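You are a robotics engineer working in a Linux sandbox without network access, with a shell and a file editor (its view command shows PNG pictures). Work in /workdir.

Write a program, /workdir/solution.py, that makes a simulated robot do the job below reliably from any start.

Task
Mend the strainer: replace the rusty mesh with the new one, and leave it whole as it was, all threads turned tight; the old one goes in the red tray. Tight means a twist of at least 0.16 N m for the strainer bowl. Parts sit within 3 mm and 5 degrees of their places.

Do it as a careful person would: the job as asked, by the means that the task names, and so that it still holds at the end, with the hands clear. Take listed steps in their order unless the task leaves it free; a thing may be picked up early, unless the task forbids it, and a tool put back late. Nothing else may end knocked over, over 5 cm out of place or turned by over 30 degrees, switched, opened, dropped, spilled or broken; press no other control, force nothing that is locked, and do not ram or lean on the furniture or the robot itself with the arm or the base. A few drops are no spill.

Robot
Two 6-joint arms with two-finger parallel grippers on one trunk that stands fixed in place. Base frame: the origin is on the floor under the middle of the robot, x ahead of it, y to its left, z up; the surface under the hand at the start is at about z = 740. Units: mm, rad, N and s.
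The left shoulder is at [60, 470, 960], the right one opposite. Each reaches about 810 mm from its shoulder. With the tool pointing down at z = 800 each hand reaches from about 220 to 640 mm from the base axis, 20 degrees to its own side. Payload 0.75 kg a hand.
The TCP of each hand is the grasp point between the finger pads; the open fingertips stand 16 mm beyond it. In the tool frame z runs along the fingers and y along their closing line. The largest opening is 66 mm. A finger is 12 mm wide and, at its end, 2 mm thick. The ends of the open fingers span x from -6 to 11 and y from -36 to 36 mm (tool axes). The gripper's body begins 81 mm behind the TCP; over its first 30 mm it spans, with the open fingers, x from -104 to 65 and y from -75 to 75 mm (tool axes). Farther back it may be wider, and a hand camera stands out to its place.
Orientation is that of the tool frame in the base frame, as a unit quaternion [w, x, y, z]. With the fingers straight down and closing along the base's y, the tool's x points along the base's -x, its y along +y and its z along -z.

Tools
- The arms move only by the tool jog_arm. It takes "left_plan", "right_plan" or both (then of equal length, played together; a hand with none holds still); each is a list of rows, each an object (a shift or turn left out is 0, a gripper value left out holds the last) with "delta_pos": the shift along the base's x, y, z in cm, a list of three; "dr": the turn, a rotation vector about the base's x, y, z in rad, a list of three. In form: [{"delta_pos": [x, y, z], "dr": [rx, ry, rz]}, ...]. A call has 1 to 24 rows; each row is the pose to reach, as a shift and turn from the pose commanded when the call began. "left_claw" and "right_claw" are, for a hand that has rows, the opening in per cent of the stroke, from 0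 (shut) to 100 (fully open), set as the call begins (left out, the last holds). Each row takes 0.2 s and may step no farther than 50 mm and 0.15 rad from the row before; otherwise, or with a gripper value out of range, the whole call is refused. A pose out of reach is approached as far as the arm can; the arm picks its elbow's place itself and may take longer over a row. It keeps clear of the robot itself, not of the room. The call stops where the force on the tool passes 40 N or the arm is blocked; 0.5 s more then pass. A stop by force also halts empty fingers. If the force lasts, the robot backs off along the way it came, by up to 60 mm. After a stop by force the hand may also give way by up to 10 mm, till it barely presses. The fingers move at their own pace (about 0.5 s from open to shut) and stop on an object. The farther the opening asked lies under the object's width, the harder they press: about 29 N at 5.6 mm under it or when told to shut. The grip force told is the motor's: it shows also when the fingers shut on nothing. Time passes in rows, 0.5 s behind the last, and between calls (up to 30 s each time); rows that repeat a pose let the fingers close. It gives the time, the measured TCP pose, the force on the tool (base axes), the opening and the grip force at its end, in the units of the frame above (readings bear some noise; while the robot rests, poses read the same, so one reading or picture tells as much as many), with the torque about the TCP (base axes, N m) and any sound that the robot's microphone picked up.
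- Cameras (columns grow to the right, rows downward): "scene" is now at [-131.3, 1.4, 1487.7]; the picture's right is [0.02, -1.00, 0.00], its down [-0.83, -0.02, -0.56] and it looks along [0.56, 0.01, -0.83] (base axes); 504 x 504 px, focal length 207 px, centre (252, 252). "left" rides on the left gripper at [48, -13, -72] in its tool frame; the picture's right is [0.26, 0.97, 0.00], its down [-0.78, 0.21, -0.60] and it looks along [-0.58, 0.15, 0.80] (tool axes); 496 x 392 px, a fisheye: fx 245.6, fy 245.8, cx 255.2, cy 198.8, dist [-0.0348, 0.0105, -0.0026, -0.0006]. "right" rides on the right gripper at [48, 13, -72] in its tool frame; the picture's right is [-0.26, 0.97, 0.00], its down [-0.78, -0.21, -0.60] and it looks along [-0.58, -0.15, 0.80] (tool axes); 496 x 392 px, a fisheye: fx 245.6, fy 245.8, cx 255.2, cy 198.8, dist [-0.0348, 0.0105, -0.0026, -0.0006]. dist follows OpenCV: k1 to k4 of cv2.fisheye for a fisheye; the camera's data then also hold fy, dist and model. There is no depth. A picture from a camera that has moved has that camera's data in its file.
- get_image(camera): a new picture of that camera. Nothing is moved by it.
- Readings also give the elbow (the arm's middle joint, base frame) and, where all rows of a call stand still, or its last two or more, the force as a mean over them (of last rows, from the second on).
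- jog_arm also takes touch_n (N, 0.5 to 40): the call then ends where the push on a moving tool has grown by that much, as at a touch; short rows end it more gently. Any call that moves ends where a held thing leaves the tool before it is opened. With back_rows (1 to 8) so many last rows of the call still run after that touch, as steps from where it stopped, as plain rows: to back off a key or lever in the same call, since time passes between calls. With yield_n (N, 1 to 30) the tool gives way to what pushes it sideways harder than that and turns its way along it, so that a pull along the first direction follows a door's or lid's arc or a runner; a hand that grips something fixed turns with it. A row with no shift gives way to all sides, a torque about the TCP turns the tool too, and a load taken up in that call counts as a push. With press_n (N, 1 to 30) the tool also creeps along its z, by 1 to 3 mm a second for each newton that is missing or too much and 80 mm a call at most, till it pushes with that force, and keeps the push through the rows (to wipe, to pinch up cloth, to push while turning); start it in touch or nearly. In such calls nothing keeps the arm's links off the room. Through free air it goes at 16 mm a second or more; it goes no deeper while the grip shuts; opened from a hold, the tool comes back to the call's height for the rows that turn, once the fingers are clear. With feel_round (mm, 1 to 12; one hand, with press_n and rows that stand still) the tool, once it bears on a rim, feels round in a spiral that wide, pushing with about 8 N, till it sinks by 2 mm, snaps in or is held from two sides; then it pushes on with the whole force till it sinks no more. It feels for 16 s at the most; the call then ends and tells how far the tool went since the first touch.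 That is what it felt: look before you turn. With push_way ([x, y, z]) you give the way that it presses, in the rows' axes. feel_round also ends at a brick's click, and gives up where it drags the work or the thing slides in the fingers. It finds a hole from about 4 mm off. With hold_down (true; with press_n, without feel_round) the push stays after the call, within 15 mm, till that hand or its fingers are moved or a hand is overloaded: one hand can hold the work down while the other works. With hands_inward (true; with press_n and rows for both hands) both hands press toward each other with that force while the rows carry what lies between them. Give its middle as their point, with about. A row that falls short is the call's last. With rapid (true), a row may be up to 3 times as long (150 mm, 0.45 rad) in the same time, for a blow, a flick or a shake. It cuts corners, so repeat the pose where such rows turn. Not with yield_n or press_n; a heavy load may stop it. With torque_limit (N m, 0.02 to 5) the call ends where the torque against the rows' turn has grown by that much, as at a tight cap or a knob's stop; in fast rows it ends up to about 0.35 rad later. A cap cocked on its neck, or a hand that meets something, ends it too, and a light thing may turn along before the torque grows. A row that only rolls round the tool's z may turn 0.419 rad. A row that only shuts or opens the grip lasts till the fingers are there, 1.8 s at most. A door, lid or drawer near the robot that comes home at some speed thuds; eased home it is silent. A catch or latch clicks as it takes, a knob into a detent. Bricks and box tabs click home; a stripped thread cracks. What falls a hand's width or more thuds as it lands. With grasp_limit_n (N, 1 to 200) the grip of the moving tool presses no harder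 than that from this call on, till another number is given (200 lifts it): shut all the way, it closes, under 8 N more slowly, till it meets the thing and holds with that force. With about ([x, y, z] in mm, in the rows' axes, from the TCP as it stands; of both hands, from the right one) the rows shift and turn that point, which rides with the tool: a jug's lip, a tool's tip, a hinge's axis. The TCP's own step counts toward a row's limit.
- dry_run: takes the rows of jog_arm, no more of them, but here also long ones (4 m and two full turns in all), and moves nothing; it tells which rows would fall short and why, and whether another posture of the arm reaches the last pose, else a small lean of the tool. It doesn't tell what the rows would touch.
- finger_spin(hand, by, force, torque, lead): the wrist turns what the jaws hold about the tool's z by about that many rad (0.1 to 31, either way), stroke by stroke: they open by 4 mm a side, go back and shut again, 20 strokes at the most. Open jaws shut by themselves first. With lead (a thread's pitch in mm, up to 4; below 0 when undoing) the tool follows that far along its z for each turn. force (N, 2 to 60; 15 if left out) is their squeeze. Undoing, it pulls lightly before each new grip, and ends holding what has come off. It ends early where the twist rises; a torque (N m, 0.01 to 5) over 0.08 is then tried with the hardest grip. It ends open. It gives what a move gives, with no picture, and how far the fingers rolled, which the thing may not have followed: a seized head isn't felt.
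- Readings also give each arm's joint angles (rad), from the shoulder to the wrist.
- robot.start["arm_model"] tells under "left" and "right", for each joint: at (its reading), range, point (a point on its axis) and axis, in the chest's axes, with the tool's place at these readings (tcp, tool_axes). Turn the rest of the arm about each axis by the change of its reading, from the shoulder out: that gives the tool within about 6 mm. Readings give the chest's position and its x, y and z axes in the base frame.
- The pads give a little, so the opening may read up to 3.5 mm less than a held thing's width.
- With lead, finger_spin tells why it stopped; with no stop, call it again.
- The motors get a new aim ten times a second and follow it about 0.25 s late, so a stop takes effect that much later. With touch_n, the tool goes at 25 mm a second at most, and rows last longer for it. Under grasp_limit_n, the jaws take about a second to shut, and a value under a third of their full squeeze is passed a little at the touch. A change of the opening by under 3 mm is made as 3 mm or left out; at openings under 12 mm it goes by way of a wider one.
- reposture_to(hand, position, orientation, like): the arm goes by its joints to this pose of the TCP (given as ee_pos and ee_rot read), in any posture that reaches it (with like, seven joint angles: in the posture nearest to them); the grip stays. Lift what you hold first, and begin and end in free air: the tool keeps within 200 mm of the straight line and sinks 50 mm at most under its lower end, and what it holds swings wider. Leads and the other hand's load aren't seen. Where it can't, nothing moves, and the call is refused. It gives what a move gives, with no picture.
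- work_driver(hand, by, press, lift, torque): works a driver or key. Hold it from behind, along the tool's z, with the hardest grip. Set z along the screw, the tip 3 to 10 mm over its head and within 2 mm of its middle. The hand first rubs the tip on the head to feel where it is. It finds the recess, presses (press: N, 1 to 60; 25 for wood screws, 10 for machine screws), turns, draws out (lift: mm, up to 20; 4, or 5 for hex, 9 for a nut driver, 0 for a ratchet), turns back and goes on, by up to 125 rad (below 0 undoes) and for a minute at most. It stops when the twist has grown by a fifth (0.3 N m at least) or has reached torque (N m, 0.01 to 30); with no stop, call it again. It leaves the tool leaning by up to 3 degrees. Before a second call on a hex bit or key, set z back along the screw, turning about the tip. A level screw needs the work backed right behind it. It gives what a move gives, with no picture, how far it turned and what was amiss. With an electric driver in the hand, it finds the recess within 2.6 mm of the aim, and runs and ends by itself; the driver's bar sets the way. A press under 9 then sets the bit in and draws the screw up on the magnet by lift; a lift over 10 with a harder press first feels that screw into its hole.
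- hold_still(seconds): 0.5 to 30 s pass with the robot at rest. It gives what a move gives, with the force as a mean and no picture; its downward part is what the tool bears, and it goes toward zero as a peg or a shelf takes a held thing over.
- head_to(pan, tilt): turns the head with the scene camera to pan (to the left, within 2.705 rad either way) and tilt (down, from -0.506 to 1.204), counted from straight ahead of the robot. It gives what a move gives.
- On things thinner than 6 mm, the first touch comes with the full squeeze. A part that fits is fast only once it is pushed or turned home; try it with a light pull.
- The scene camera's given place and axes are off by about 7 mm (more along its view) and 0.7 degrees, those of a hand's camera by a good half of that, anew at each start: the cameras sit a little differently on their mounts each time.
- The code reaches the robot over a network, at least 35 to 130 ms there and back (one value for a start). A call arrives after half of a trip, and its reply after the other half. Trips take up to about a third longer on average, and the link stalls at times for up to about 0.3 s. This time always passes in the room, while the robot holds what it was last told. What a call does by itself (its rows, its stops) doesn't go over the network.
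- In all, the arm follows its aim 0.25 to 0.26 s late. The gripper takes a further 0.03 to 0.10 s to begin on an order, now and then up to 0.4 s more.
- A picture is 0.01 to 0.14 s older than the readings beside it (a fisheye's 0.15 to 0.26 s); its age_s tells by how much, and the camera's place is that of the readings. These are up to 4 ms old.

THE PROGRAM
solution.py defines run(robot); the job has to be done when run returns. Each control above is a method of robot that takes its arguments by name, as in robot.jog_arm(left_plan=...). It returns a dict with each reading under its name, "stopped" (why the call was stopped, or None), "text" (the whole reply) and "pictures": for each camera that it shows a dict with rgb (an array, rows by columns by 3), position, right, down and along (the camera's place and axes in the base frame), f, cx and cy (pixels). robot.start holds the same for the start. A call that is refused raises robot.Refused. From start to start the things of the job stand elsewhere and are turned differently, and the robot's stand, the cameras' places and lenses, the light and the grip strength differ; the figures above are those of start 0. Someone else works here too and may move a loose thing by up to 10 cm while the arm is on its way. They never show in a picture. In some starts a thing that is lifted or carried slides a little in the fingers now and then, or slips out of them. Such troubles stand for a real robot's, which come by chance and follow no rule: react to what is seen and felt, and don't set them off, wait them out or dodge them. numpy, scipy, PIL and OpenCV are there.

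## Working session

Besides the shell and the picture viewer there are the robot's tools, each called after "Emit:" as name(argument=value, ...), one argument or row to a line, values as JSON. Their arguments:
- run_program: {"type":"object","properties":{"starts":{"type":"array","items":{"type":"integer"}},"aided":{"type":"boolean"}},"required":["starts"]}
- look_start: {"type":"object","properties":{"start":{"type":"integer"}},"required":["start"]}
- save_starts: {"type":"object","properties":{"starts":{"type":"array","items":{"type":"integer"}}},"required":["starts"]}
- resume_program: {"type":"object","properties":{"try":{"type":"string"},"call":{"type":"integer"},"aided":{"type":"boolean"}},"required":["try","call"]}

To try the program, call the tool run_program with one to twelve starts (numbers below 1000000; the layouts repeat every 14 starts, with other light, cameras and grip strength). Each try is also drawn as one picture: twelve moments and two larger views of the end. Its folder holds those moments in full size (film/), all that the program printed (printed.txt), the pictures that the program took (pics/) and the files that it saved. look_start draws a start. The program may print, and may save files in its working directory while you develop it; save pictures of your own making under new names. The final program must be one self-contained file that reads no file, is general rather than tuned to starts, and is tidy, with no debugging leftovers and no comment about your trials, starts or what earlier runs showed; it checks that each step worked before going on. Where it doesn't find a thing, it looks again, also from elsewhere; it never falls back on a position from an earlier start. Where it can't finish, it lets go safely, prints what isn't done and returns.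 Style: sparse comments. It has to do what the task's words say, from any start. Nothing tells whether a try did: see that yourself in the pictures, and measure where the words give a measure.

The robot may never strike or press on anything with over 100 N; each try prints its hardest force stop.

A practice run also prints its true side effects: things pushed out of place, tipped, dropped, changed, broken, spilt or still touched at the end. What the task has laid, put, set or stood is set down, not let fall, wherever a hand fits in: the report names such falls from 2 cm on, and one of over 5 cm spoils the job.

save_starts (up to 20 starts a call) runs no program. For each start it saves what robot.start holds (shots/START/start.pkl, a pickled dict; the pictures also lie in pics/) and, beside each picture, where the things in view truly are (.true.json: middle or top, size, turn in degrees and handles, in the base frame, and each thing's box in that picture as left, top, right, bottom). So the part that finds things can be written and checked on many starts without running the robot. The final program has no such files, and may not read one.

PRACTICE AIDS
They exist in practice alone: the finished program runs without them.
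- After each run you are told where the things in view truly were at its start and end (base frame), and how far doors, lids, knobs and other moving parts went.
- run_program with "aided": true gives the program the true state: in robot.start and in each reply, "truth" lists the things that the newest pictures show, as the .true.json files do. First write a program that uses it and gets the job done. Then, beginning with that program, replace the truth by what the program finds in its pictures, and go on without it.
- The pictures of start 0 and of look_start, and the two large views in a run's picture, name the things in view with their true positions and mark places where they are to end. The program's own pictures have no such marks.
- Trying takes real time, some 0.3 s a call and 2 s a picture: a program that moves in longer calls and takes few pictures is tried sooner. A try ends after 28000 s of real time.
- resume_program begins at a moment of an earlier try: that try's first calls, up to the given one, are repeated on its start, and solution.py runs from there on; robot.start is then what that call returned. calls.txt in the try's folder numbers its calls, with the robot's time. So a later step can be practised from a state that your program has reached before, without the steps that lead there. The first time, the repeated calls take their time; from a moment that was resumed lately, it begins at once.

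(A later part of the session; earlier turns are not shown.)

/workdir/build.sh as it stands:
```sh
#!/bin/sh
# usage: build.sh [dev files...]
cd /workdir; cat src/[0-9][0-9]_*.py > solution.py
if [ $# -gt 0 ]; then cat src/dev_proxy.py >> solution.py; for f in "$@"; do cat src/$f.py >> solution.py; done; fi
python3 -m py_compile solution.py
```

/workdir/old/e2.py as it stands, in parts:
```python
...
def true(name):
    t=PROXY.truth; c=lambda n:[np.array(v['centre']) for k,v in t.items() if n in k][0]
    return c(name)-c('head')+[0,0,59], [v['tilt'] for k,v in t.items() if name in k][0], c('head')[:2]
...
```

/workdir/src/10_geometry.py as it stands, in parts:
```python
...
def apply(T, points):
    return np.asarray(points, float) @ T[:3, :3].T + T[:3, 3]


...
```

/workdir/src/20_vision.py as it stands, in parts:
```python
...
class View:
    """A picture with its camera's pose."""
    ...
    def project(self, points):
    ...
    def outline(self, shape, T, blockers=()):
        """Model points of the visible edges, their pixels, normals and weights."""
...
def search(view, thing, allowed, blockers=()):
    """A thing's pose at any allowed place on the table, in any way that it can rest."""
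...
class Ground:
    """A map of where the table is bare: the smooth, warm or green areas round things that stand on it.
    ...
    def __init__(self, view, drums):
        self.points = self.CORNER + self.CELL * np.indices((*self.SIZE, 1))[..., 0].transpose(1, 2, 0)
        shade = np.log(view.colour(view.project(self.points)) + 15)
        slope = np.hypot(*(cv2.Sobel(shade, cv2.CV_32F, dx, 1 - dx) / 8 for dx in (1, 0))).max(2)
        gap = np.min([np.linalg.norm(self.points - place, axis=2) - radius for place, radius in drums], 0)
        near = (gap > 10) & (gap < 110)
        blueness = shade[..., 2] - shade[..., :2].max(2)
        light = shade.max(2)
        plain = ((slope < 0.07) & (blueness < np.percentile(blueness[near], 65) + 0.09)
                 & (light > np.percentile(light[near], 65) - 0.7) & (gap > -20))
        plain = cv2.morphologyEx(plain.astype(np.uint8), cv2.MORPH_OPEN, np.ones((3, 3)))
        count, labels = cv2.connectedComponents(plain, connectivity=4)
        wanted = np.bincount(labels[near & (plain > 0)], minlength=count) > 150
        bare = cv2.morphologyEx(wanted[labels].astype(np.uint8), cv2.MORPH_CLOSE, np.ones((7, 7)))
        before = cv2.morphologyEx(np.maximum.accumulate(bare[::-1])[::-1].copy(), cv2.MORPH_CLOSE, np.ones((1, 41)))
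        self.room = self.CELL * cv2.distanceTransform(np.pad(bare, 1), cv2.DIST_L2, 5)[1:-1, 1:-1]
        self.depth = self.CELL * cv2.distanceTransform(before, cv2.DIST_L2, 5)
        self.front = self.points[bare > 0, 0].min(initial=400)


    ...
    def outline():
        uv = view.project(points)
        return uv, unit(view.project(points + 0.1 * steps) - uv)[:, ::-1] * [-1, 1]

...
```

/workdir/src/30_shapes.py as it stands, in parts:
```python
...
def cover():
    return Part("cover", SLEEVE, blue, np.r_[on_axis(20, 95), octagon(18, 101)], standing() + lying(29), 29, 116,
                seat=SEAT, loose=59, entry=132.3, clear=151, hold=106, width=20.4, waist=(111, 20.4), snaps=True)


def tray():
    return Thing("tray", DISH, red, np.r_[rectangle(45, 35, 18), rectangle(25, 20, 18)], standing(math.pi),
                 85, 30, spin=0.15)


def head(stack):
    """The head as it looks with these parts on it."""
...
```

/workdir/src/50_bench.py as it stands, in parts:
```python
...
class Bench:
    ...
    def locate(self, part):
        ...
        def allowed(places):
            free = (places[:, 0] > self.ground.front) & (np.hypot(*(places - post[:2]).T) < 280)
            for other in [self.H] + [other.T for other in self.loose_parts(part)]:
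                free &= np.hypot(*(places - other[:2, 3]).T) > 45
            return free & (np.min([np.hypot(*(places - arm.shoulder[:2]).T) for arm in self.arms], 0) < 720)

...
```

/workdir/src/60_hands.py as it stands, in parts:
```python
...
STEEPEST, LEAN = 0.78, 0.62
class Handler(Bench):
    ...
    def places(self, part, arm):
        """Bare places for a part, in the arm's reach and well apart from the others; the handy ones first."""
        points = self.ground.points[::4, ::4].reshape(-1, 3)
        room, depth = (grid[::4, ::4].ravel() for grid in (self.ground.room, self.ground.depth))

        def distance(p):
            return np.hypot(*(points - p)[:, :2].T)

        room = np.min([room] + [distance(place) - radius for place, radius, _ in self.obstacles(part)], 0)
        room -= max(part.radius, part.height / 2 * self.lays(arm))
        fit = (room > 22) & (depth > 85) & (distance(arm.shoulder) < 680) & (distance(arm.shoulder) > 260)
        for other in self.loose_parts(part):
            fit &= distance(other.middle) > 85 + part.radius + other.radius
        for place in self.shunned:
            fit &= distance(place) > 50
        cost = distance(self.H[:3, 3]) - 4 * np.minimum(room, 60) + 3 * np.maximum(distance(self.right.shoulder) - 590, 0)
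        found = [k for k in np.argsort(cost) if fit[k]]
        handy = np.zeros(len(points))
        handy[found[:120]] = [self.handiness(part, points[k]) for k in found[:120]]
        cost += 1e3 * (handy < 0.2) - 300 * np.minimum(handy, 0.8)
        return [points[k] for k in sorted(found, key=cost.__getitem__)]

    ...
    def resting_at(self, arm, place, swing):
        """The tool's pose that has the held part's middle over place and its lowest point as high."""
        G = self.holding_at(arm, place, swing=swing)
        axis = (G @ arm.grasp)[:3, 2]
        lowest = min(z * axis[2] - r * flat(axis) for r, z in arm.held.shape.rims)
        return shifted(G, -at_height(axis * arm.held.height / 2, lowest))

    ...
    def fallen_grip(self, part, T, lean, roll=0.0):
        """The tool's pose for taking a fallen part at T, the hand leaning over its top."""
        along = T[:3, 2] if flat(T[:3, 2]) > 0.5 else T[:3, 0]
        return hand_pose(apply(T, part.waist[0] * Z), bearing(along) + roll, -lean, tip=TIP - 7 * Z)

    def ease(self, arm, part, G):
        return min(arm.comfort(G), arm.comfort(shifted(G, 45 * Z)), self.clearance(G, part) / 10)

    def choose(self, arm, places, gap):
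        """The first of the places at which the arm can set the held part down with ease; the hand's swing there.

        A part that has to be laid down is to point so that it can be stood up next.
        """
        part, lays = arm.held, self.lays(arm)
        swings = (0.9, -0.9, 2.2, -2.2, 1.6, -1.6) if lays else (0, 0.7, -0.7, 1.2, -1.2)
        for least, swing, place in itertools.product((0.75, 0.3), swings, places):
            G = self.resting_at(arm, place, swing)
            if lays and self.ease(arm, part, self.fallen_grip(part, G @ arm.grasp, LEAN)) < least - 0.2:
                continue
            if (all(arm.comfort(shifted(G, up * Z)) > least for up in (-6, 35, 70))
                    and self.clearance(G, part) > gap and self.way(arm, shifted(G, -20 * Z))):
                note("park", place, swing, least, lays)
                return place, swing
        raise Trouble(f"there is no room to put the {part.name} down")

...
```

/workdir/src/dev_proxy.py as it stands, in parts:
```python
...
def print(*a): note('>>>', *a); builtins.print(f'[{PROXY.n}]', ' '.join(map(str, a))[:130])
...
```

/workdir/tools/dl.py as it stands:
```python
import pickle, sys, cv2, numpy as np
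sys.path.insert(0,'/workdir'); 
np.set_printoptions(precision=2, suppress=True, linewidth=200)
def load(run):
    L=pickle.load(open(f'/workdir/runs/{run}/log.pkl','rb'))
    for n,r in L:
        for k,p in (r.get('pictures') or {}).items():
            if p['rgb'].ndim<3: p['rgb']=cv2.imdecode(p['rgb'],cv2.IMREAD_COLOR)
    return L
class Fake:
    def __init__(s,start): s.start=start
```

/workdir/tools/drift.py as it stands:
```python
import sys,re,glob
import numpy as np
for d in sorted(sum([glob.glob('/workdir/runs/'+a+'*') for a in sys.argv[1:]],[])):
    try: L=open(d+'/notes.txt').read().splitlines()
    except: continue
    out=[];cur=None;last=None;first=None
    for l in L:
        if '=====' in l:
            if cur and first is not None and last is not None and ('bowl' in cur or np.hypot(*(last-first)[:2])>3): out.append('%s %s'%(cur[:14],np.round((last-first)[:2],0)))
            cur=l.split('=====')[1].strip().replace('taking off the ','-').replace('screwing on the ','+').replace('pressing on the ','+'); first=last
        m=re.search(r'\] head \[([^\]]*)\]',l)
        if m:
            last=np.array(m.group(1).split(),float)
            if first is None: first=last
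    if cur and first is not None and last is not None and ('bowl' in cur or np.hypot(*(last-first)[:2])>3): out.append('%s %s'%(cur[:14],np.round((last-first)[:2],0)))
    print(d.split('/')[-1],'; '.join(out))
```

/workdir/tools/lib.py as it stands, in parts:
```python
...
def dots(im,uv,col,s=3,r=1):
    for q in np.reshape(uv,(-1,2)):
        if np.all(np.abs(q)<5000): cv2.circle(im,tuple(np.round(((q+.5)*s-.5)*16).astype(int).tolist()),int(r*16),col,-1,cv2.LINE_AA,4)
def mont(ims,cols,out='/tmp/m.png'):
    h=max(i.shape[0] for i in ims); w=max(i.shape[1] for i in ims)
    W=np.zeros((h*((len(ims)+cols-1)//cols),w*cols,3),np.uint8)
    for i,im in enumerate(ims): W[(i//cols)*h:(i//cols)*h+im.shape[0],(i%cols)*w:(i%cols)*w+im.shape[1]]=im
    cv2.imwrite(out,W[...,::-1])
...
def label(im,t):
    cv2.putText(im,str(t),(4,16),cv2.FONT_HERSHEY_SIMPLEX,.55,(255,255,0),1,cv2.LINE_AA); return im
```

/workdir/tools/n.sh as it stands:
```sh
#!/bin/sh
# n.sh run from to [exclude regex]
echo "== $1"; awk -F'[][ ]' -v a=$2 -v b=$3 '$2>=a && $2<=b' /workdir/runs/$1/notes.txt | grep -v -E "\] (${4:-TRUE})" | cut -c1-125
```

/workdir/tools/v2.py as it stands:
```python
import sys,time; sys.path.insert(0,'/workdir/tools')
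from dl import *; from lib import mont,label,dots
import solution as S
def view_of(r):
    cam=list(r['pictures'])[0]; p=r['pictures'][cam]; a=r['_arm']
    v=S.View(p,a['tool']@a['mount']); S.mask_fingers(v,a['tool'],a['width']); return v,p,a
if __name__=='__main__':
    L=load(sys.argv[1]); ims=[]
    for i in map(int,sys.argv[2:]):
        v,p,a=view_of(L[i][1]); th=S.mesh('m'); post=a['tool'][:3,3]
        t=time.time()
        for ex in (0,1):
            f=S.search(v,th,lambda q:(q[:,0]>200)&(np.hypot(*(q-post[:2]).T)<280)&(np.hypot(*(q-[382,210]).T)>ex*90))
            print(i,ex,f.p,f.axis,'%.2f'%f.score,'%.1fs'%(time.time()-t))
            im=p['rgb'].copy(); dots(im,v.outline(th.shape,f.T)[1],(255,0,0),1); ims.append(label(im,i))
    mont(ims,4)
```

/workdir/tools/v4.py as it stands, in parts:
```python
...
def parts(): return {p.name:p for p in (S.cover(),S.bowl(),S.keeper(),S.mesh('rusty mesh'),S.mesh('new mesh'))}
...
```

View /tmp/m.png

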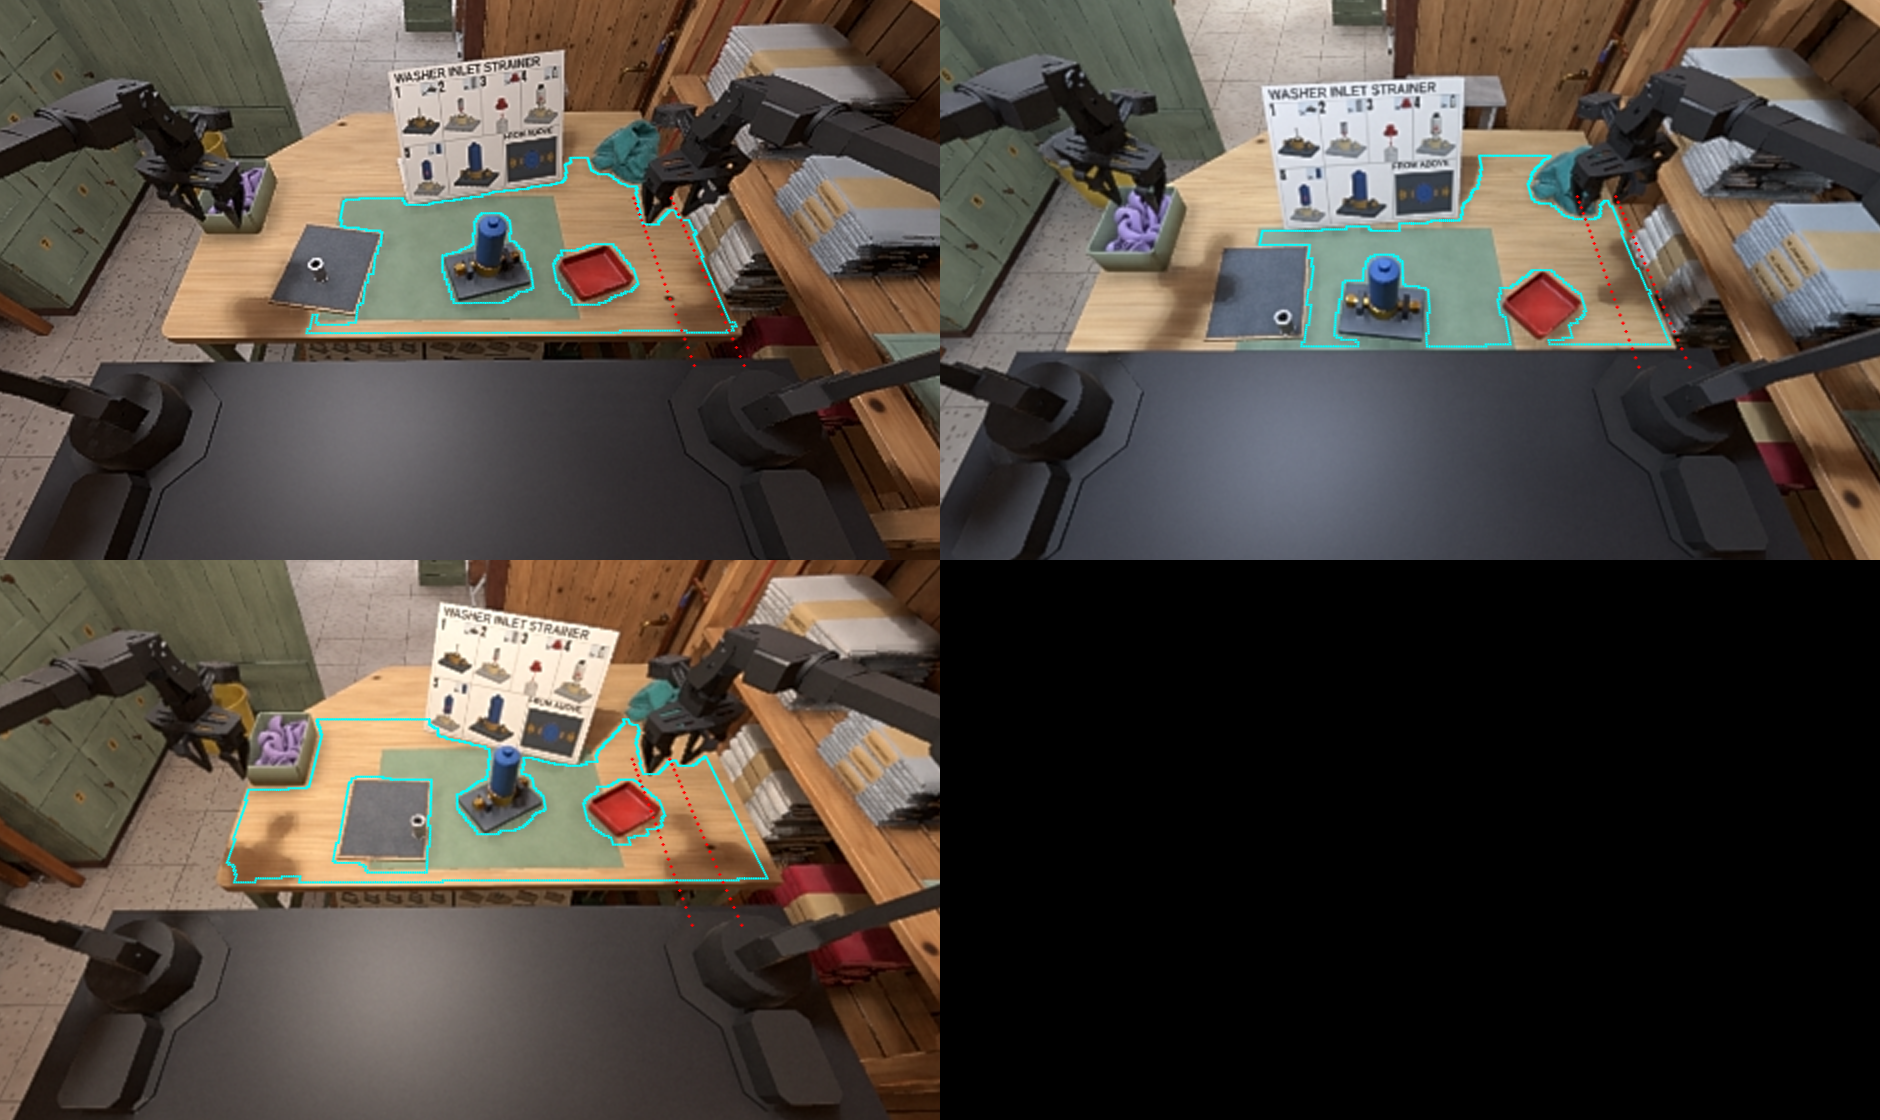

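```bash
cd /workdir && python3 - <<'E'
p='src/20_vision.py'; s=open(p).read()
s=s.replace("""        self.front = self.points[bare > 0, 0].min(initial=400)
""","""        self.front, self.side = self.points[bare > 0, :2].min(0, initial=400)

    def open_at(self, places):
        \"\"\"Whether places lie on the table, a hand's half width from whatever stands to its right.\"\"\"
        return (places[:, 0] > self.front) & (places[:, 1] > self.side + 60)
""")
open(p,'w').write(s)
p='src/50_bench.py'; s=open(p).read()
s=s.replace("free = (places[:, 0] > self.ground.front) & (np.hypot","free = self.ground.open_at(places) & (np.hypot")
open(p,'w').write(s)
p='src/60_hands.py'; s=open(p).read()
s=s.replace("""        fit = (room > 22) & (depth > 85) & (distance(arm.shoulder) < 680) & (distance(arm.shoulder) > 260)
""","""        fit = (room > 22) & (depth > 85) & self.ground.open_at(points) & (np.abs(distance(arm.shoulder) - 470) < 210)
""")
s=s.replace("""        for least, swing, place in itertools.product((0.75, 0.3), swings, places):
            G = self.resting_at(arm, place, swing)
            if lays and self.ease(arm, part, self.fallen_grip(part, G @ arm.grasp, LEAN)) < least - 0.2:
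""","""        for (least, then), swing, place in itertools.product(((0.75, 0.55), (0.3, 0.1), (0.1, -np.inf)), swings, places):
            G = self.resting_at(arm, place, swing)
            if lays and self.ease(arm, part, self.fallen_grip(part, G @ arm.grasp, LEAN)) < then:
""")
open(p,'w').write(s)
E
./build.sh none && cp -r src keep/src_035 && python3 - <<'E'
import sys,pickle,glob; sys.path.insert(0,'/workdir')
import numpy as np, solution as S
for f in sorted(glob.glob('/workdir/shots/*/start.pkl'),key=lambda f:int(f.split('/')[-2]))[:14]:
    st=pickle.load(open(f,'rb')); v=S.View(st['pictures']['scene'])
    T={t['name']:t for t in __import__('json').load(open(glob.glob(f[:-9]+'pics/*scene.true.json')[0]))} if 0 else None
    ok=lambda p:(np.abs(p[:,0]-420)<280)&(np.abs(p[:,1])<600)
    h=S.search(v,S.head([S.cover()]),ok); t=S.search(v,S.tray(),ok)
    g=S.Ground(v,[(h.p,104),(t.p,85)]); print(f.split('/')[-2],np.round(h.p),'%.2f'%h.score,np.round(t.p),'%.2f'%t.score,g.front,g.side)
E
```

```text
0 [ 437. -107.  735.] 0.78 [ 413. -332.  738.] 0.75 275.0 -625.0
1 [ 514. -155.  741.] 0.86 [ 412. -398.  736.] 0.76 290.0 -700.0
2 [ 378. -103.  740.] 0.84 [ 367. -337.  739.] 0.76 225.0 -620.0
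3 [395. -30. 732.] 0.80 [ 349. -356.  737.] 0.74 235.0 -635.0
4 [371. -91. 738.] 0.85 [ 249. -322.  738.] 0.75 210.0 -600.0
5 [ 365. -156.  737.] 0.78 [ 402. -371.  742.] 0.72 235.0 -670.0
6 [ 439. -100.  738.] 0.79 [ 288. -310.  740.] 0.73 230.0 -620.0
7 [496. -71. 736.] 0.86 [ 381. -365.  742.] 0.76 235.0 -620.0
8 [369. -46. 739.] 0.78 [ 373. -300.  743.] 0.70 225.0 -615.0
9 [429. -47. 733.] 0.83 [ 434. -389.  740.] 0.73 265.0 -655.0
10 [367. -21. 735.] 0.81 [ 403. -371.  740.] 0.75 225.0 -610.0
11 [393. -61. 739.] 0.83 [ 292. -340.  739.] 0.67 225.0 -620.0
12 [300. -22. 737.] 0.84 [ 306. -352.  742.] 0.76 225.0 -610.0
13 [ 507. -125.  736.] 0.85 [ 475. -412.  738.] 0.76 285.0 -700.0
```

Emit:
run_program(
  starts=[196,197,198,199,201,202,203,204,205,207,208,209],
)

```text
start 196: the program ran to its end; ended at 610 s after 412 calls; force stops 0; side effects: none; picture: runs/035_start196/film.png
truly, at the start (base frame, mm): strainer head middle [438.0, -96.0, 799.0], turned -75.0 degrees; new mesh middle [422.0, 277.0, 774.0], turned 112.0 degrees; strainer cover middle [438.0, -96.0, 856.0], turned -75.0 degrees; scrap top [426.0, -339.0, 744.0], turned -69.0 degrees; red tray middle [426.0, -339.0, 755.0], turned -69.0 degrees; strainer board middle [460.0, 267.0, 744.0], turned -100.0 degrees
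truly, at the end (base frame, mm): strainer head middle [436.0, -97.0, 799.0], turned -74.0 degrees; new mesh middle [436.0, -96.0, 824.0], turned 63.0 degrees; strainer cover middle [436.0, -97.0, 856.0], turned -72.0 degrees; rusty mesh middle [426.0, -340.0, 770.0], turned -98.0 degrees; scrap top [426.0, -339.0, 744.0], turned -69.0 degrees; red tray middle [426.0, -339.0, 755.0], turned -69.0 degrees; strainer board middle [460.0, 267.0, 744.0], turned -100.0 degrees; banded pack of pillowcases middle [428.0, -786.0, 967.0], turned 179.0 degrees; banded pack of pillowcases middle [428.0, -786.0, 932.0], turned -178.0 degrees; banded pack of pillowcases middle [427.0, -786.0, 897.0], turned -178.0 degrees; purple towel middle [661.0, 518.0, 768.0], its own corners [[627.0, 557.0, 775.0], [599.0, 487.0, 803.0], [750.0, 462.0, 786.0], [752.0, 582.0, 757.0]], 19% lying open; green linen box middle [660.0, 520.0, 775.0], turned -90.0 degrees

start 197: the program ran to its end; ended at 598 s after 419 calls; force stops 0; side effects: none; picture: runs/035_start197/film.png
truly, at the start (base frame, mm): strainer head middle [497.0, -147.0, 799.0], turned -165.0 degrees; new mesh middle [519.0, 122.0, 774.0], turned 180.0 degrees; strainer cover middle [497.0, -147.0, 856.0], turned -165.0 degrees; scrap top [419.0, -397.0, 744.0], turned -71.0 degrees; red tray middle [419.0, -397.0, 755.0], turned -71.0 degrees; strainer board middle [500.0, 188.0, 744.0], turned -89.0 degrees
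truly, at the end (base frame, mm): strainer head middle [493.0, -146.0, 799.0], turned -163.0 degrees; new mesh middle [494.0, -145.0, 824.0], turned 142.0 degrees; strainer cover middle [493.0, -146.0, 856.0], turned -165.0 degrees; rusty mesh middle [421.0, -398.0, 770.0], turned 175.0 degrees; scrap top [419.0, -397.0, 744.0], turned -71.0 degrees; red tray middle [419.0, -397.0, 755.0], turned -71.0 degrees; strainer board middle [500.0, 188.0, 744.0], turned -89.0 degrees; purple towel middle [661.0, 468.0, 768.0], its own corners [[627.0, 507.0, 775.0], [599.0, 437.0, 803.0], [750.0, 412.0, 786.0], [752.0, 532.0, 757.0]], 19% lying open; green linen box middle [660.0, 470.0, 775.0], turned -90.0 degrees

start 198: the program ran to its end; ended at 597 s after 412 calls; force stops 0; side effects: none; picture: runs/035_start198/film.png
truly, at the start (base frame, mm): strainer head middle [384.0, -101.0, 799.0], turned -143.0 degrees; new mesh middle [358.0, 219.0, 774.0], turned 162.0 degrees; strainer cover middle [384.0, -101.0, 856.0], turned -143.0 degrees; scrap top [376.0, -346.0, 744.0], turned -76.0 degrees; strainer board middle [466.0, 267.0, 744.0], turned -88.0 degrees; red tray middle [376.0, -346.0, 755.0], turned -76.0 degrees; leaflet middle [736.0, -58.0, 873.0], turned -91.0 degrees
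truly, at the end (base frame, mm): strainer head middle [379.0, -101.0, 799.0], turned -141.0 degrees; new mesh middle [380.0, -101.0, 824.0], turned 127.0 degrees; strainer cover middle [379.0, -101.0, 856.0], turned -143.0 degrees; rusty mesh middle [377.0, -346.0, 770.0], turned -169.0 degrees; scrap top [376.0, -346.0, 744.0], turned -76.0 degrees; red tray middle [376.0, -346.0, 755.0], turned -76.0 degrees; strainer board middle [466.0, 267.0, 744.0], turned -88.0 degrees; purple towel middle [611.0, 519.0, 768.0], its own corners [[577.0, 558.0, 775.0], [549.0, 487.0, 803.0], [700.0, 463.0, 786.0], [702.0, 583.0, 757.0]], 19% lying open; green linen box middle [610.0, 520.0, 775.0], turned -90.0 degrees; banded pack of pillowcases middle [378.0, -786.0, 967.0], turned 179.0 degrees; banded pack of pillowcases middle [378.0, -786.0, 932.0], turned -178.0 degrees; banded pack of pillowcases middle [378.0, -786.0, 897.0], turned -178.0 degrees

start 199: the program ran to its end; ended at 616 s after 462 calls; force stops 0; side effects: none; picture: runs/035_start199/film.png
truly, at the start (base frame, mm): strainer head middle [392.0, -11.0, 799.0], turned -121.0 degrees; new mesh middle [288.0, 210.0, 754.0], turned -82.0 degrees; strainer cover middle [392.0, -11.0, 856.0], turned -121.0 degrees; scrap top [351.0, -342.0, 744.0], turned -57.0 degrees; red tray middle [351.0, -342.0, 755.0], turned -57.0 degrees; strainer board middle [438.0, 260.0, 744.0], turned -82.0 degrees; leaflet middle [745.0, 0.0, 873.0], turned -96.0 degrees
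truly, at the end (base frame, mm): strainer head middle [389.0, -19.0, 799.0], turned -123.0 degrees; new mesh middle [389.0, -18.0, 824.0], turned 170.0 degrees; strainer cover middle [389.0, -19.0, 856.0], turned -121.0 degrees; rusty mesh middle [354.0, -343.0, 770.0], turned -143.0 degrees; scrap top [351.0, -342.0, 744.0], turned -57.0 degrees; red tray middle [351.0, -342.0, 755.0], turned -57.0 degrees; strainer board middle [438.0, 260.0, 744.0], turned -82.0 degrees; purple towel middle [611.0, 518.0, 768.0], its own corners [[577.0, 557.0, 775.0], [549.0, 487.0, 803.0], [700.0, 462.0, 786.0], [702.0, 582.0, 757.0]], 19% lying open; green linen box middle [610.0, 520.0, 775.0], turned -90.0 degrees; banded pack of pillowcases middle [378.0, -786.0, 967.0], turned 179.0 degrees; banded pack of pillowcases middle [378.0, -786.0, 932.0], turned -178.0 degrees; banded pack of pillowcases middle [377.0, -786.0, 897.0], turned -178.0 degrees

start 201: the program ran to its end; ended at 784 s after 497 calls; force stops 0; side effects: none; picture: runs/035_start201/film.png
truly, at the start (base frame, mm): strainer head middle [359.0, -150.0, 799.0], turned -45.0 degrees; new mesh middle [373.0, 214.0, 774.0], turned 71.0 degrees; strainer cover middle [359.0, -150.0, 856.0], turned -45.0 degrees; scrap top [403.0, -370.0, 744.0], turned -100.0 degrees; red tray middle [403.0, -370.0, 755.0], turned -100.0 degrees; strainer board middle [462.0, 190.0, 744.0], turned -80.0 degrees
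truly, at the end (base frame, mm): strainer head middle [358.0, -152.0, 799.0], turned -46.0 degrees; strainer cover middle [358.0, -152.0, 856.0], turned -45.0 degrees; rusty mesh middle [406.0, -371.0, 770.0], turned -47.0 degrees; scrap top [403.0, -370.0, 744.0], turned -100.0 degrees; red tray middle [403.0, -370.0, 755.0], turned -100.0 degrees; strainer board middle [462.0, 190.0, 744.0], turned -80.0 degrees; purple towel middle [611.0, 468.0, 768.0], its own corners [[577.0, 507.0, 775.0], [549.0, 437.0, 803.0], [700.0, 412.0, 786.0], [702.0, 532.0, 757.0]], 19% lying open; green linen box middle [610.0, 470.0, 775.0], turned -90.0 degrees
[280] While screwing on the bowl: the right arm was stopped: stopped in row 12 (right hand): the held thing left the tool; the commanded

start 202: the program ran to its end; ended at 628 s after 434 calls; force stops 0; side effects: none; picture: runs/035_start202/film.png
truly, at the start (base frame, mm): strainer head middle [438.0, -94.0, 799.0], turned -123.0 degrees; new mesh middle [432.0, 219.0, 774.0], turned -54.0 degrees; strainer cover middle [438.0, -94.0, 856.0], turned -123.0 degrees; scrap top [307.0, -320.0, 744.0], turned -92.0 degrees; red tray middle [307.0, -320.0, 755.0], turned -92.0 degrees; strainer board middle [479.0, 244.0, 744.0], turned -88.0 degrees
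truly, at the end (base frame, mm): strainer head middle [443.0, -94.0, 799.0], turned -124.0 degrees; new mesh middle [443.0, -93.0, 824.0], turned -98.0 degrees; strainer cover middle [443.0, -94.0, 856.0], turned -124.0 degrees; rusty mesh middle [308.0, -319.0, 770.0], turned -137.0 degrees; scrap top [307.0, -320.0, 744.0], turned -92.0 degrees; red tray middle [307.0, -320.0, 755.0], turned -92.0 degrees; strainer board middle [479.0, 244.0, 744.0], turned -88.0 degrees; purple towel middle [611.0, 518.0, 768.0], its own corners [[577.0, 557.0, 775.0], [549.0, 487.0, 803.0], [700.0, 462.0, 786.0], [702.0, 582.0, 757.0]], 19% lying open; green linen box middle [610.0, 520.0, 775.0], turned -90.0 degrees; banded pack of pillowcases middle [378.0, -786.0, 967.0], turned 179.0 degrees; banded pack of pillowcases middle [378.0, -786.0, 932.0], turned -178.0 degrees; banded pack of pillowcases middle [377.0, -786.0, 897.0], turned -178.0 degrees
[154] While taking off the keeper: the keeper does not come off.

start 203: the program ran to its end; ended at 630 s after 441 calls; force stops 0; side effects: none; picture: runs/035_start203/film.png
truly, at the start (base frame, mm): strainer head middle [493.0, -66.0, 799.0], turned -149.0 degrees; new mesh middle [424.0, 264.0, 774.0], turned -14.0 degrees; strainer cover middle [493.0, -66.0, 856.0], turned -149.0 degrees; scrap top [384.0, -363.0, 744.0], turned -111.0 degrees; strainer board middle [476.0, 253.0, 744.0], turned -75.0 degrees; red tray middle [384.0, -363.0, 755.0], turned -111.0 degrees
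truly, at the end (base frame, mm): strainer head middle [487.0, -69.0, 799.0], turned -145.0 degrees; new mesh middle [487.0, -69.0, 824.0], turned -57.0 degrees; strainer cover middle [487.0, -69.0, 856.0], turned -147.0 degrees; rusty mesh middle [382.0, -360.0, 770.0], turned -173.0 degrees; scrap top [384.0, -363.0, 744.0], turned -111.0 degrees; red tray middle [384.0, -363.0, 755.0], turned -111.0 degrees; strainer board middle [476.0, 253.0, 744.0], turned -75.0 degrees; purple towel middle [611.0, 518.0, 768.0], its own corners [[577.0, 557.0, 775.0], [549.0, 487.0, 803.0], [700.0, 462.0, 786.0], [702.0, 582.0, 757.0]], 19% lying open; green linen box middle [610.0, 520.0, 775.0], turned -90.0 degrees; banded pack of pillowcases middle [378.0, -786.0, 967.0], turned 179.0 degrees; banded pack of pillowcases middle [378.0, -786.0, 932.0], turned -178.0 degrees; banded pack of pillowcases middle [377.0, -786.0, 897.0], turned -178.0 degrees
[164] While taking off the keeper: the keeper does not come off.

start 204: the program ran to its end; ended at 638 s after 430 calls; force stops 0; side effects: none; picture: runs/035_start204/film.png
truly, at the start (base frame, mm): strainer head middle [377.0, -51.0, 799.0], turned -38.0 degrees; new mesh middle [413.0, 267.0, 774.0], turned 146.0 degrees; strainer cover middle [377.0, -51.0, 856.0], turned -38.0 degrees; scrap top [385.0, -307.0, 744.0], turned -100.0 degrees; red tray middle [385.0, -307.0, 755.0], turned -100.0 degrees; strainer board middle [440.0, 258.0, 744.0], turned -69.0 degrees
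truly, at the end (base frame, mm): strainer head middle [371.0, -58.0, 799.0], turned -37.0 degrees; new mesh middle [371.0, -57.0, 824.0], turned 126.0 degrees; strainer cover middle [371.0, -58.0, 856.0], turned -37.0 degrees; rusty mesh middle [386.0, -307.0, 770.0], turned -61.0 degrees; scrap top [385.0, -307.0, 744.0], turned -100.0 degrees; red tray middle [385.0, -307.0, 755.0], turned -100.0 degrees; strainer board middle [440.0, 258.0, 744.0], turned -69.0 degrees; purple towel middle [611.0, 518.0, 768.0], its own corners [[577.0, 557.0, 775.0], [549.0, 487.0, 803.0], [700.0, 462.0, 786.0], [702.0, 582.0, 757.0]], 19% lying open; green linen box middle [610.0, 520.0, 775.0], turned -90.0 degrees; banded pack of pillowcases middle [378.0, -786.0, 967.0], turned 179.0 degrees; banded pack of pillowcases middle [378.0, -786.0, 932.0], turned -178.0 degrees; banded pack of pillowcases middle [377.0, -786.0, 897.0], turned -178.0 degrees
[33] While fetching the new mesh: the new mesh is not where it was.

start 205: the program ran to its end; ended at 615 s after 424 calls; force stops 0; side effects: none; picture: runs/035_start205/film.png
truly, at the start (base frame, mm): strainer head middle [443.0, -48.0, 799.0], turned -118.0 degrees; new mesh middle [411.0, 213.0, 774.0], turned 141.0 degrees; strainer cover middle [443.0, -48.0, 856.0], turned -118.0 degrees; scrap top [453.0, -400.0, 744.0], turned -103.0 degrees; red tray middle [453.0, -400.0, 755.0], turned -103.0 degrees; strainer board middle [524.0, 196.0, 744.0], turned -91.0 degrees
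truly, at the end (base frame, mm): strainer head middle [441.0, -49.0, 799.0], turned -117.0 degrees; new mesh middle [442.0, -48.0, 824.0], turned 105.0 degrees; strainer cover middle [441.0, -49.0, 856.0], turned -119.0 degrees; rusty mesh middle [453.0, -400.0, 770.0], turned -155.0 degrees; scrap top [453.0, -400.0, 744.0], turned -103.0 degrees; red tray middle [453.0, -400.0, 755.0], turned -103.0 degrees; strainer board middle [524.0, 196.0, 744.0], turned -91.0 degrees; purple towel middle [661.0, 468.0, 768.0], its own corners [[627.0, 507.0, 775.0], [599.0, 437.0, 803.0], [750.0, 412.0, 786.0], [752.0, 532.0, 757.0]], 19% lying open; green linen box middle [660.0, 470.0, 775.0], turned -90.0 degrees

start 207: the program ran to its end; ended at 612 s after 442 calls; force stops 1, the hardest at 40 N; side effects: none; picture: runs/035_start207/film.png
truly, at the start (base frame, mm): strainer head middle [391.0, -60.0, 799.0], turned -116.0 degrees; new mesh middle [356.0, 167.0, 774.0], turned 12.0 degrees; strainer cover middle [391.0, -60.0, 856.0], turned -116.0 degrees; scrap top [290.0, -352.0, 744.0], turned -94.0 degrees; strainer board middle [346.0, 236.0, 744.0], turned -82.0 degrees; red tray middle [290.0, -352.0, 755.0], turned -94.0 degrees; leaflet middle [687.0, -45.0, 873.0], turned -76.0 degrees
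truly, at the end (base frame, mm): strainer head middle [391.0, -64.0, 799.0], turned -118.0 degrees; new mesh middle [391.0, -63.0, 824.0], turned 34.0 degrees; strainer cover middle [391.0, -64.0, 856.0], turned -117.0 degrees; rusty mesh middle [291.0, -352.0, 770.0], turned -141.0 degrees; scrap top [290.0, -352.0, 744.0], turned -94.0 degrees; red tray middle [290.0, -352.0, 755.0], turned -94.0 degrees; strainer board middle [346.0, 236.0, 744.0], turned -82.0 degrees; purple towel middle [561.0, 518.0, 768.0], its own corners [[527.0, 557.0, 775.0], [499.0, 487.0, 803.0], [650.0, 462.0, 786.0], [652.0, 582.0, 757.0]], 19% lying open; green linen box middle [560.0, 520.0, 775.0], turned -90.0 degrees; banded pack of pillowcases middle [328.0, -786.0, 967.0], turned 179.0 degrees; banded pack of pillowcases middle [328.0, -786.0, 932.0], turned -178.0 degrees; banded pack of pillowcases middle [327.0, -786.0, 897.0], turned -178.0 degrees
[310] While screwing on the bowl: the right arm was stopped: stopped in row 3 (right hand): the force on the tool passed its limit at 40

start 208: the program ran to its end; ended at 950 s after 385 calls; force stops 0; side effects: none; picture: runs/035_start208/film.png
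truly, at the start (base frame, mm): strainer head middle [305.0, -24.0, 799.0], turned -96.0 degrees; new mesh middle [263.0, 169.0, 774.0], turned 140.0 degrees; strainer cover middle [305.0, -24.0, 856.0], turned -96.0 degrees; scrap top [317.0, -357.0, 744.0], turned -52.0 degrees; strainer board middle [363.0, 238.0, 744.0], turned -88.0 degrees; leaflet middle [650.0, 7.0, 873.0], turned -84.0 degrees; red tray middle [317.0, -357.0, 755.0], turned -52.0 degrees
truly, at the end (base frame, mm): strainer head middle [302.0, -25.0, 799.0], turned -95.0 degrees; new mesh middle [302.0, -25.0, 824.0], turned 102.0 degrees; mesh keeper middle [302.0, -25.0, 859.0], turned -95.0 degrees; strainer bowl middle [221.0, -211.0, 765.0], turned 91.0 degrees; strainer cover middle [452.0, -153.0, 798.0], turned -118.0 degrees; rusty mesh middle [316.0, -354.0, 770.0], turned -136.0 degrees; scrap top [318.0, -357.0, 744.0], turned -52.0 degrees; red tray middle [318.0, -357.0, 755.0], turned -52.0 degrees; strainer board middle [363.0, 238.0, 744.0], turned -88.0 degrees; purple towel middle [511.0, 518.0, 768.0], its own corners [[477.0, 557.0, 775.0], [449.0, 487.0, 803.0], [600.0, 462.0, 786.0], [602.0, 582.0, 757.0]], 19% lying open; green linen box middle [510.0, 520.0, 775.0], turned -90.0 degrees; teal t-shirt middle [690.0, -513.0, 770.0], its own corners (two of the hem, then the upper outer ends) [[636.0, -529.0, 741.0], [648.0, -467.0, 741.0], [672.0, -417.0, 741.0], [735.0, -531.0, 741.0]], the middle of its top edge [678.0, -462.0, 773.0], 21% lying open; banded pack of pillowcases middle [278.0, -786.0, 967.0], turned 179.0 degrees; banded pack of pillowcases middle [278.0, -786.0, 932.0], turned -178.0 degrees; banded pack of pillowcases middle [277.0, -786.0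, 897.0], turned -178.0 degrees
[251] While screwing on the bowl: the bowl is not where it was.
[283] While screwing on the bowl: the bowl is nowhere in sight.
[316] While screwing on the bowl: the bowl is nowhere in sight.
[349] While screwing on the bowl: the bowl is nowhere in sight.
[382] While screwing on the bowl: the bowl is nowhere in sight.
[385] NOT DONE screwing on the bowl

start 209: the program ran to its end; ended at 529 s after 384 calls; force stops 0; side effects: none; picture: runs/035_start209/film.png
truly, at the start (base frame, mm): strainer head middle [499.0, -130.0, 799.0], turned -59.0 degrees; new mesh middle [403.0, 60.0, 774.0], turned -58.0 degrees; strainer cover middle [499.0, -130.0, 856.0], turned -59.0 degrees; scrap top [468.0, -418.0, 744.0], turned -59.0 degrees; strainer board middle [457.0, 139.0, 744.0], turned -92.0 degrees; red tray middle [468.0, -418.0, 755.0], turned -59.0 degrees
truly, at the end (base frame, mm): strainer head middle [498.0, -133.0, 799.0], turned -60.0 degrees; new mesh middle [498.0, -132.0, 824.0], turned -77.0 degrees; strainer cover middle [498.0, -133.0, 856.0], turned -59.0 degrees; rusty mesh middle [464.0, -418.0, 770.0], turned -94.0 degrees; scrap top [468.0, -418.0, 744.0], turned -59.0 degrees; red tray middle [468.0, -418.0, 755.0], turned -59.0 degrees; strainer board middle [457.0, 139.0, 744.0], turned -92.0 degrees; purple towel middle [661.0, 419.0, 768.0], its own corners [[627.0, 458.0, 775.0], [599.0, 387.0, 803.0], [750.0, 363.0, 786.0], [752.0, 483.0, 757.0]], 19% lying open; green linen box middle [660.0, 420.0, 775.0], turned -90.0 degrees
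```

```bash
cd /workdir; grep -E "park|bowl|=====" runs/035_start208/notes.txt | awk -F'[][ ]' '$2>100 && $2<290' | cut -c1-130; tools/n.sh 035_start207 292 330 "TRUE|align|head"
```

```text
[106 191s] grip bowl 1 0.28 0
[116 202s] rel bowl [-0.7  0.4 64.7] [ 0.3 -0.3]
[119 206s] rel bowl [-2.8 -1.2 70.4] [0.4 0.9]
[120 210s] park [ 310. -200.  740.] 0 0.75 False
[130 227s] bowl [ 309.5 -198.4  741.9] [ 0.8  0.  57.3] 0.801 0.761
[130 227s] ===== taking off the keeper
[145 246s] park [ 510. -280.  740.] 0 0.75 False
[155 263s] ===== putting the rusty mesh in the tray
[173 287s] park [ 316.9 -360.9  744. ] 0 0.75 False
[186 307s] ===== putting on the new mesh
[216 346s] ===== pressing on the keeper
[248 390s] ===== screwing on the bowl
[248 390s] grip bowl 1 0.21 0
[251 394s] bowl [ 289.1 -200.6  752.3] [-1.1 -1.  57.3] 0.117 0.0699
[251 394s] >>> While screwing on the bowl: the bowl is not where it was.
[256 402s] search bowl [ 310.1 -198.4  788.4] [ 494.9 -142.2  766. ] [0.9 0.4 0. ] 0.482
[259 415s] search bowl [ 360. -230.  740.] [ 581.  -122.5  758.6] [ 0.2 -1.  -0. ] 0.465
[262 430s] search bowl [ 500. -230.  740.] [696.6 -99.5 768.2] [ 0.1 -1.  -0. ] 0.433
[265 446s] search bowl [ 360. -420.  740.] [ 366.6 -368.4  756.8] [-0.7 -0.7  0. ] 0.395
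[269 462s] search bowl [360.  60. 740.] [600.9  58.7 763.6] [-0.2 -1.  -0. ] 0.47
[273 480s] search bowl [ 500. -420.  740.] [ 601.1 -514.2  760.3] [ 0.9 -0.4 -0. ] 0.431
[277 497s] search bowl [500.  60. 740.] [573.7 180.6 761.3] [-0.2 -1.  -0. ] 0.406
[280 512s] search bowl [360. 230. 740.] [551.6 215.2 764.1] [-0.1 -1.   0. ] 0.435
[283 528s] search bowl [500. 230. 740.] [429.  477.4 742.3] [-0.1  0.   1. ] 0.469
[283 528s] >>> While screwing on the bowl: the bowl is nowhere in sight.
[289 550s] search bowl [ 310.1 -198.4  788.4] [ 500.6 -142.   763.2] [0.9 0.4 0. ] 0.482
== 035_start207
[308 453s] gripped 49.5
[310 456s] !! {'stopped': 'stopped in row 3 (right hand): the force on the tool passed its limit at 40 N (the readings are fr
[310 456s] >>> While screwing on the bowl: the right arm was stopped: stopped in row 3 (right hand): the force on the tool pa
[326 480s] gripped 48.8
[328 483s] screw 0.893 0.07
[329 484s] screw 1.79 0.02
[330 485s] screw 2.68 0.05
```

View /workdir/runs/035_start208/film.png

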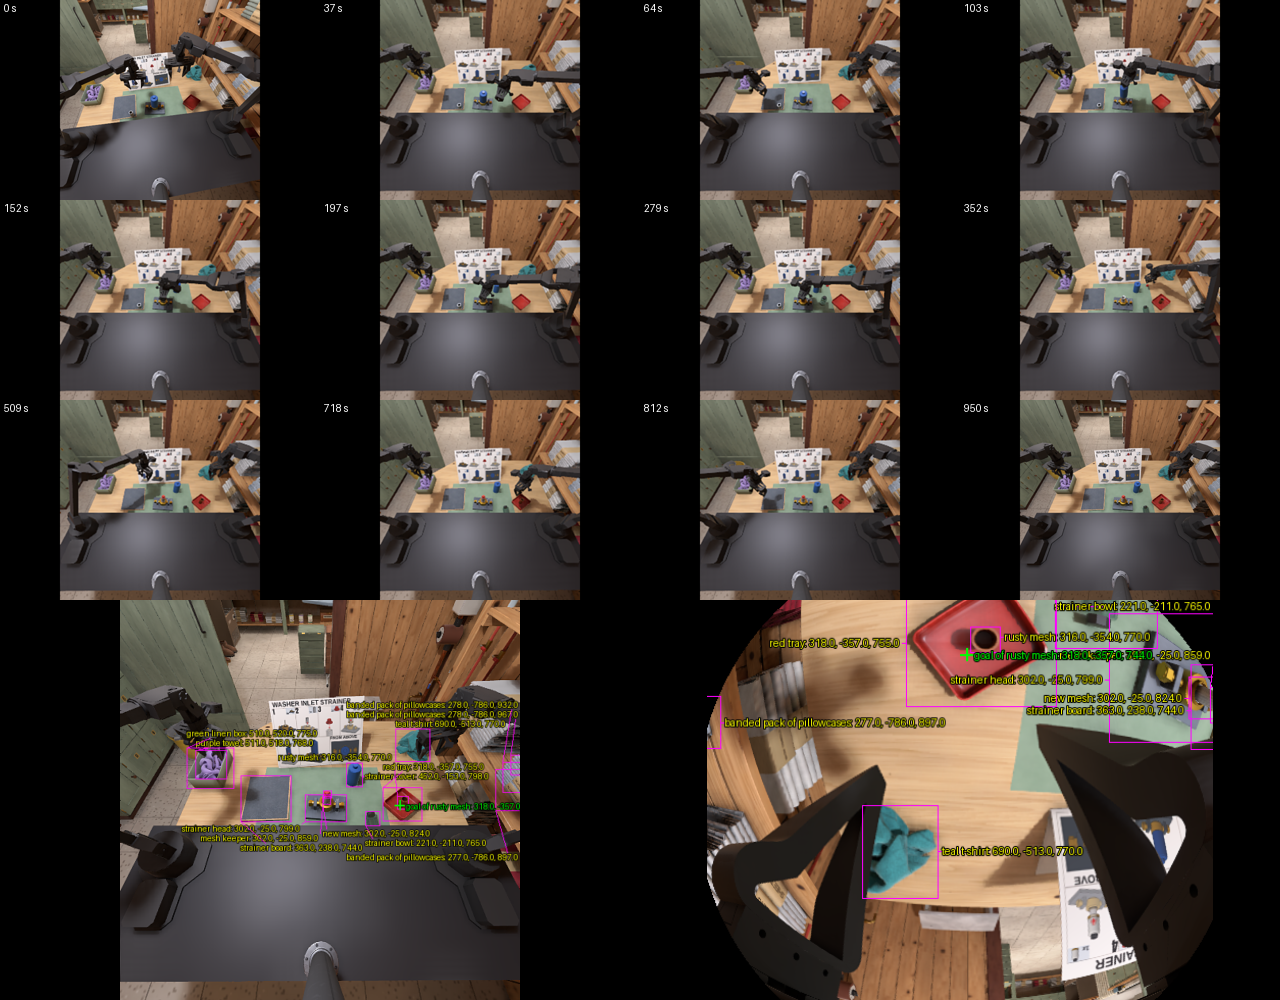

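```bash
cd /workdir && tools/n.sh 035_start208 155 216 "TRUE|align|head|rel|held|work|pull" | head -30; cat > /tmp/t.py <<'E'
import sys; sys.path.insert(0,'/workdir/tools')
from v4 import *
L=load('035_start208'); ims=[]; P=parts()
for i,(n,r) in enumerate(L):
    if 165<i<216 and '_arm' in r:
        v,p,a=view_of(r); c=a['parts']['bowl']; u=v.project(S.apply(c,[[0,0,46]]))[0]
        im=p['rgb'].copy(); dots(im,v.outline(P['bowl'].shape,c)[1],(0,255,255),1,.4)
        ims.append(label(cv2.resize(im,None,fx=.6,fy=.6,interpolation=cv2.INTER_AREA),'%d %s'%(i,np.round(a['tool'][:3,3]))))
mont(ims[:20],5)
E
python3 /tmp/t.py
```

```text
== 035_start208
[155 263s] keeper [ 510.9 -279.1  740.4] [ 0.2 -0.1 57.3] 0.791 0.749
[155 263s] ===== putting the rusty mesh in the tray
[155 263s] grip rusty mesh 1 0.14 0
[168 279s] gripped 28.5
[172 284s] lifted 2.45
[173 287s] lifted 1
[173 287s] park [ 316.9 -360.9  744. ] 0 0.75 False
[175 291s] tray [ 309.8 -357.2  739.9] 0.552 0.465 0.962
[178 296s] down 18 0.93
[179 298s] down 9 -0.095
[180 300s] down 0 1.69
[181 301s] down -3 2.6
[182 303s] down -6 5.26
[186 307s] rusty mesh [ 309.3 -355.4  746.9] [ 0.   0.6 57.3] 0.755 0.742
[186 307s] ===== putting on the new mesh
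[186 307s] grip new mesh 0.512 0.49 0.5
[189 314s] new mesh [267.6 168.7 745.7] [ 0.1 -0.5 57.3] 0.723 0.689
[191 316s] new mesh [267.8 168.8 745.4] [-0.4 -0.3 57.3] 0.722 0.702
[193 318s] new mesh [267.4 168.7 745.5] [-0.2 -0.3 57.3] 0.732 0.709
[195 320s] new mesh [267.7 168.3 745.8] [-0.2 -0.1 57.3] 0.735 0.71
[197 322s] new mesh [267.8 168.4 745.9] [-0.5 -0.2 57.3] 0.719 0.675
[199 324s] gripped 28.5
[216 346s] ===== pressing on the keeper
[216 346s] grip keeper 1 0.28 0
```

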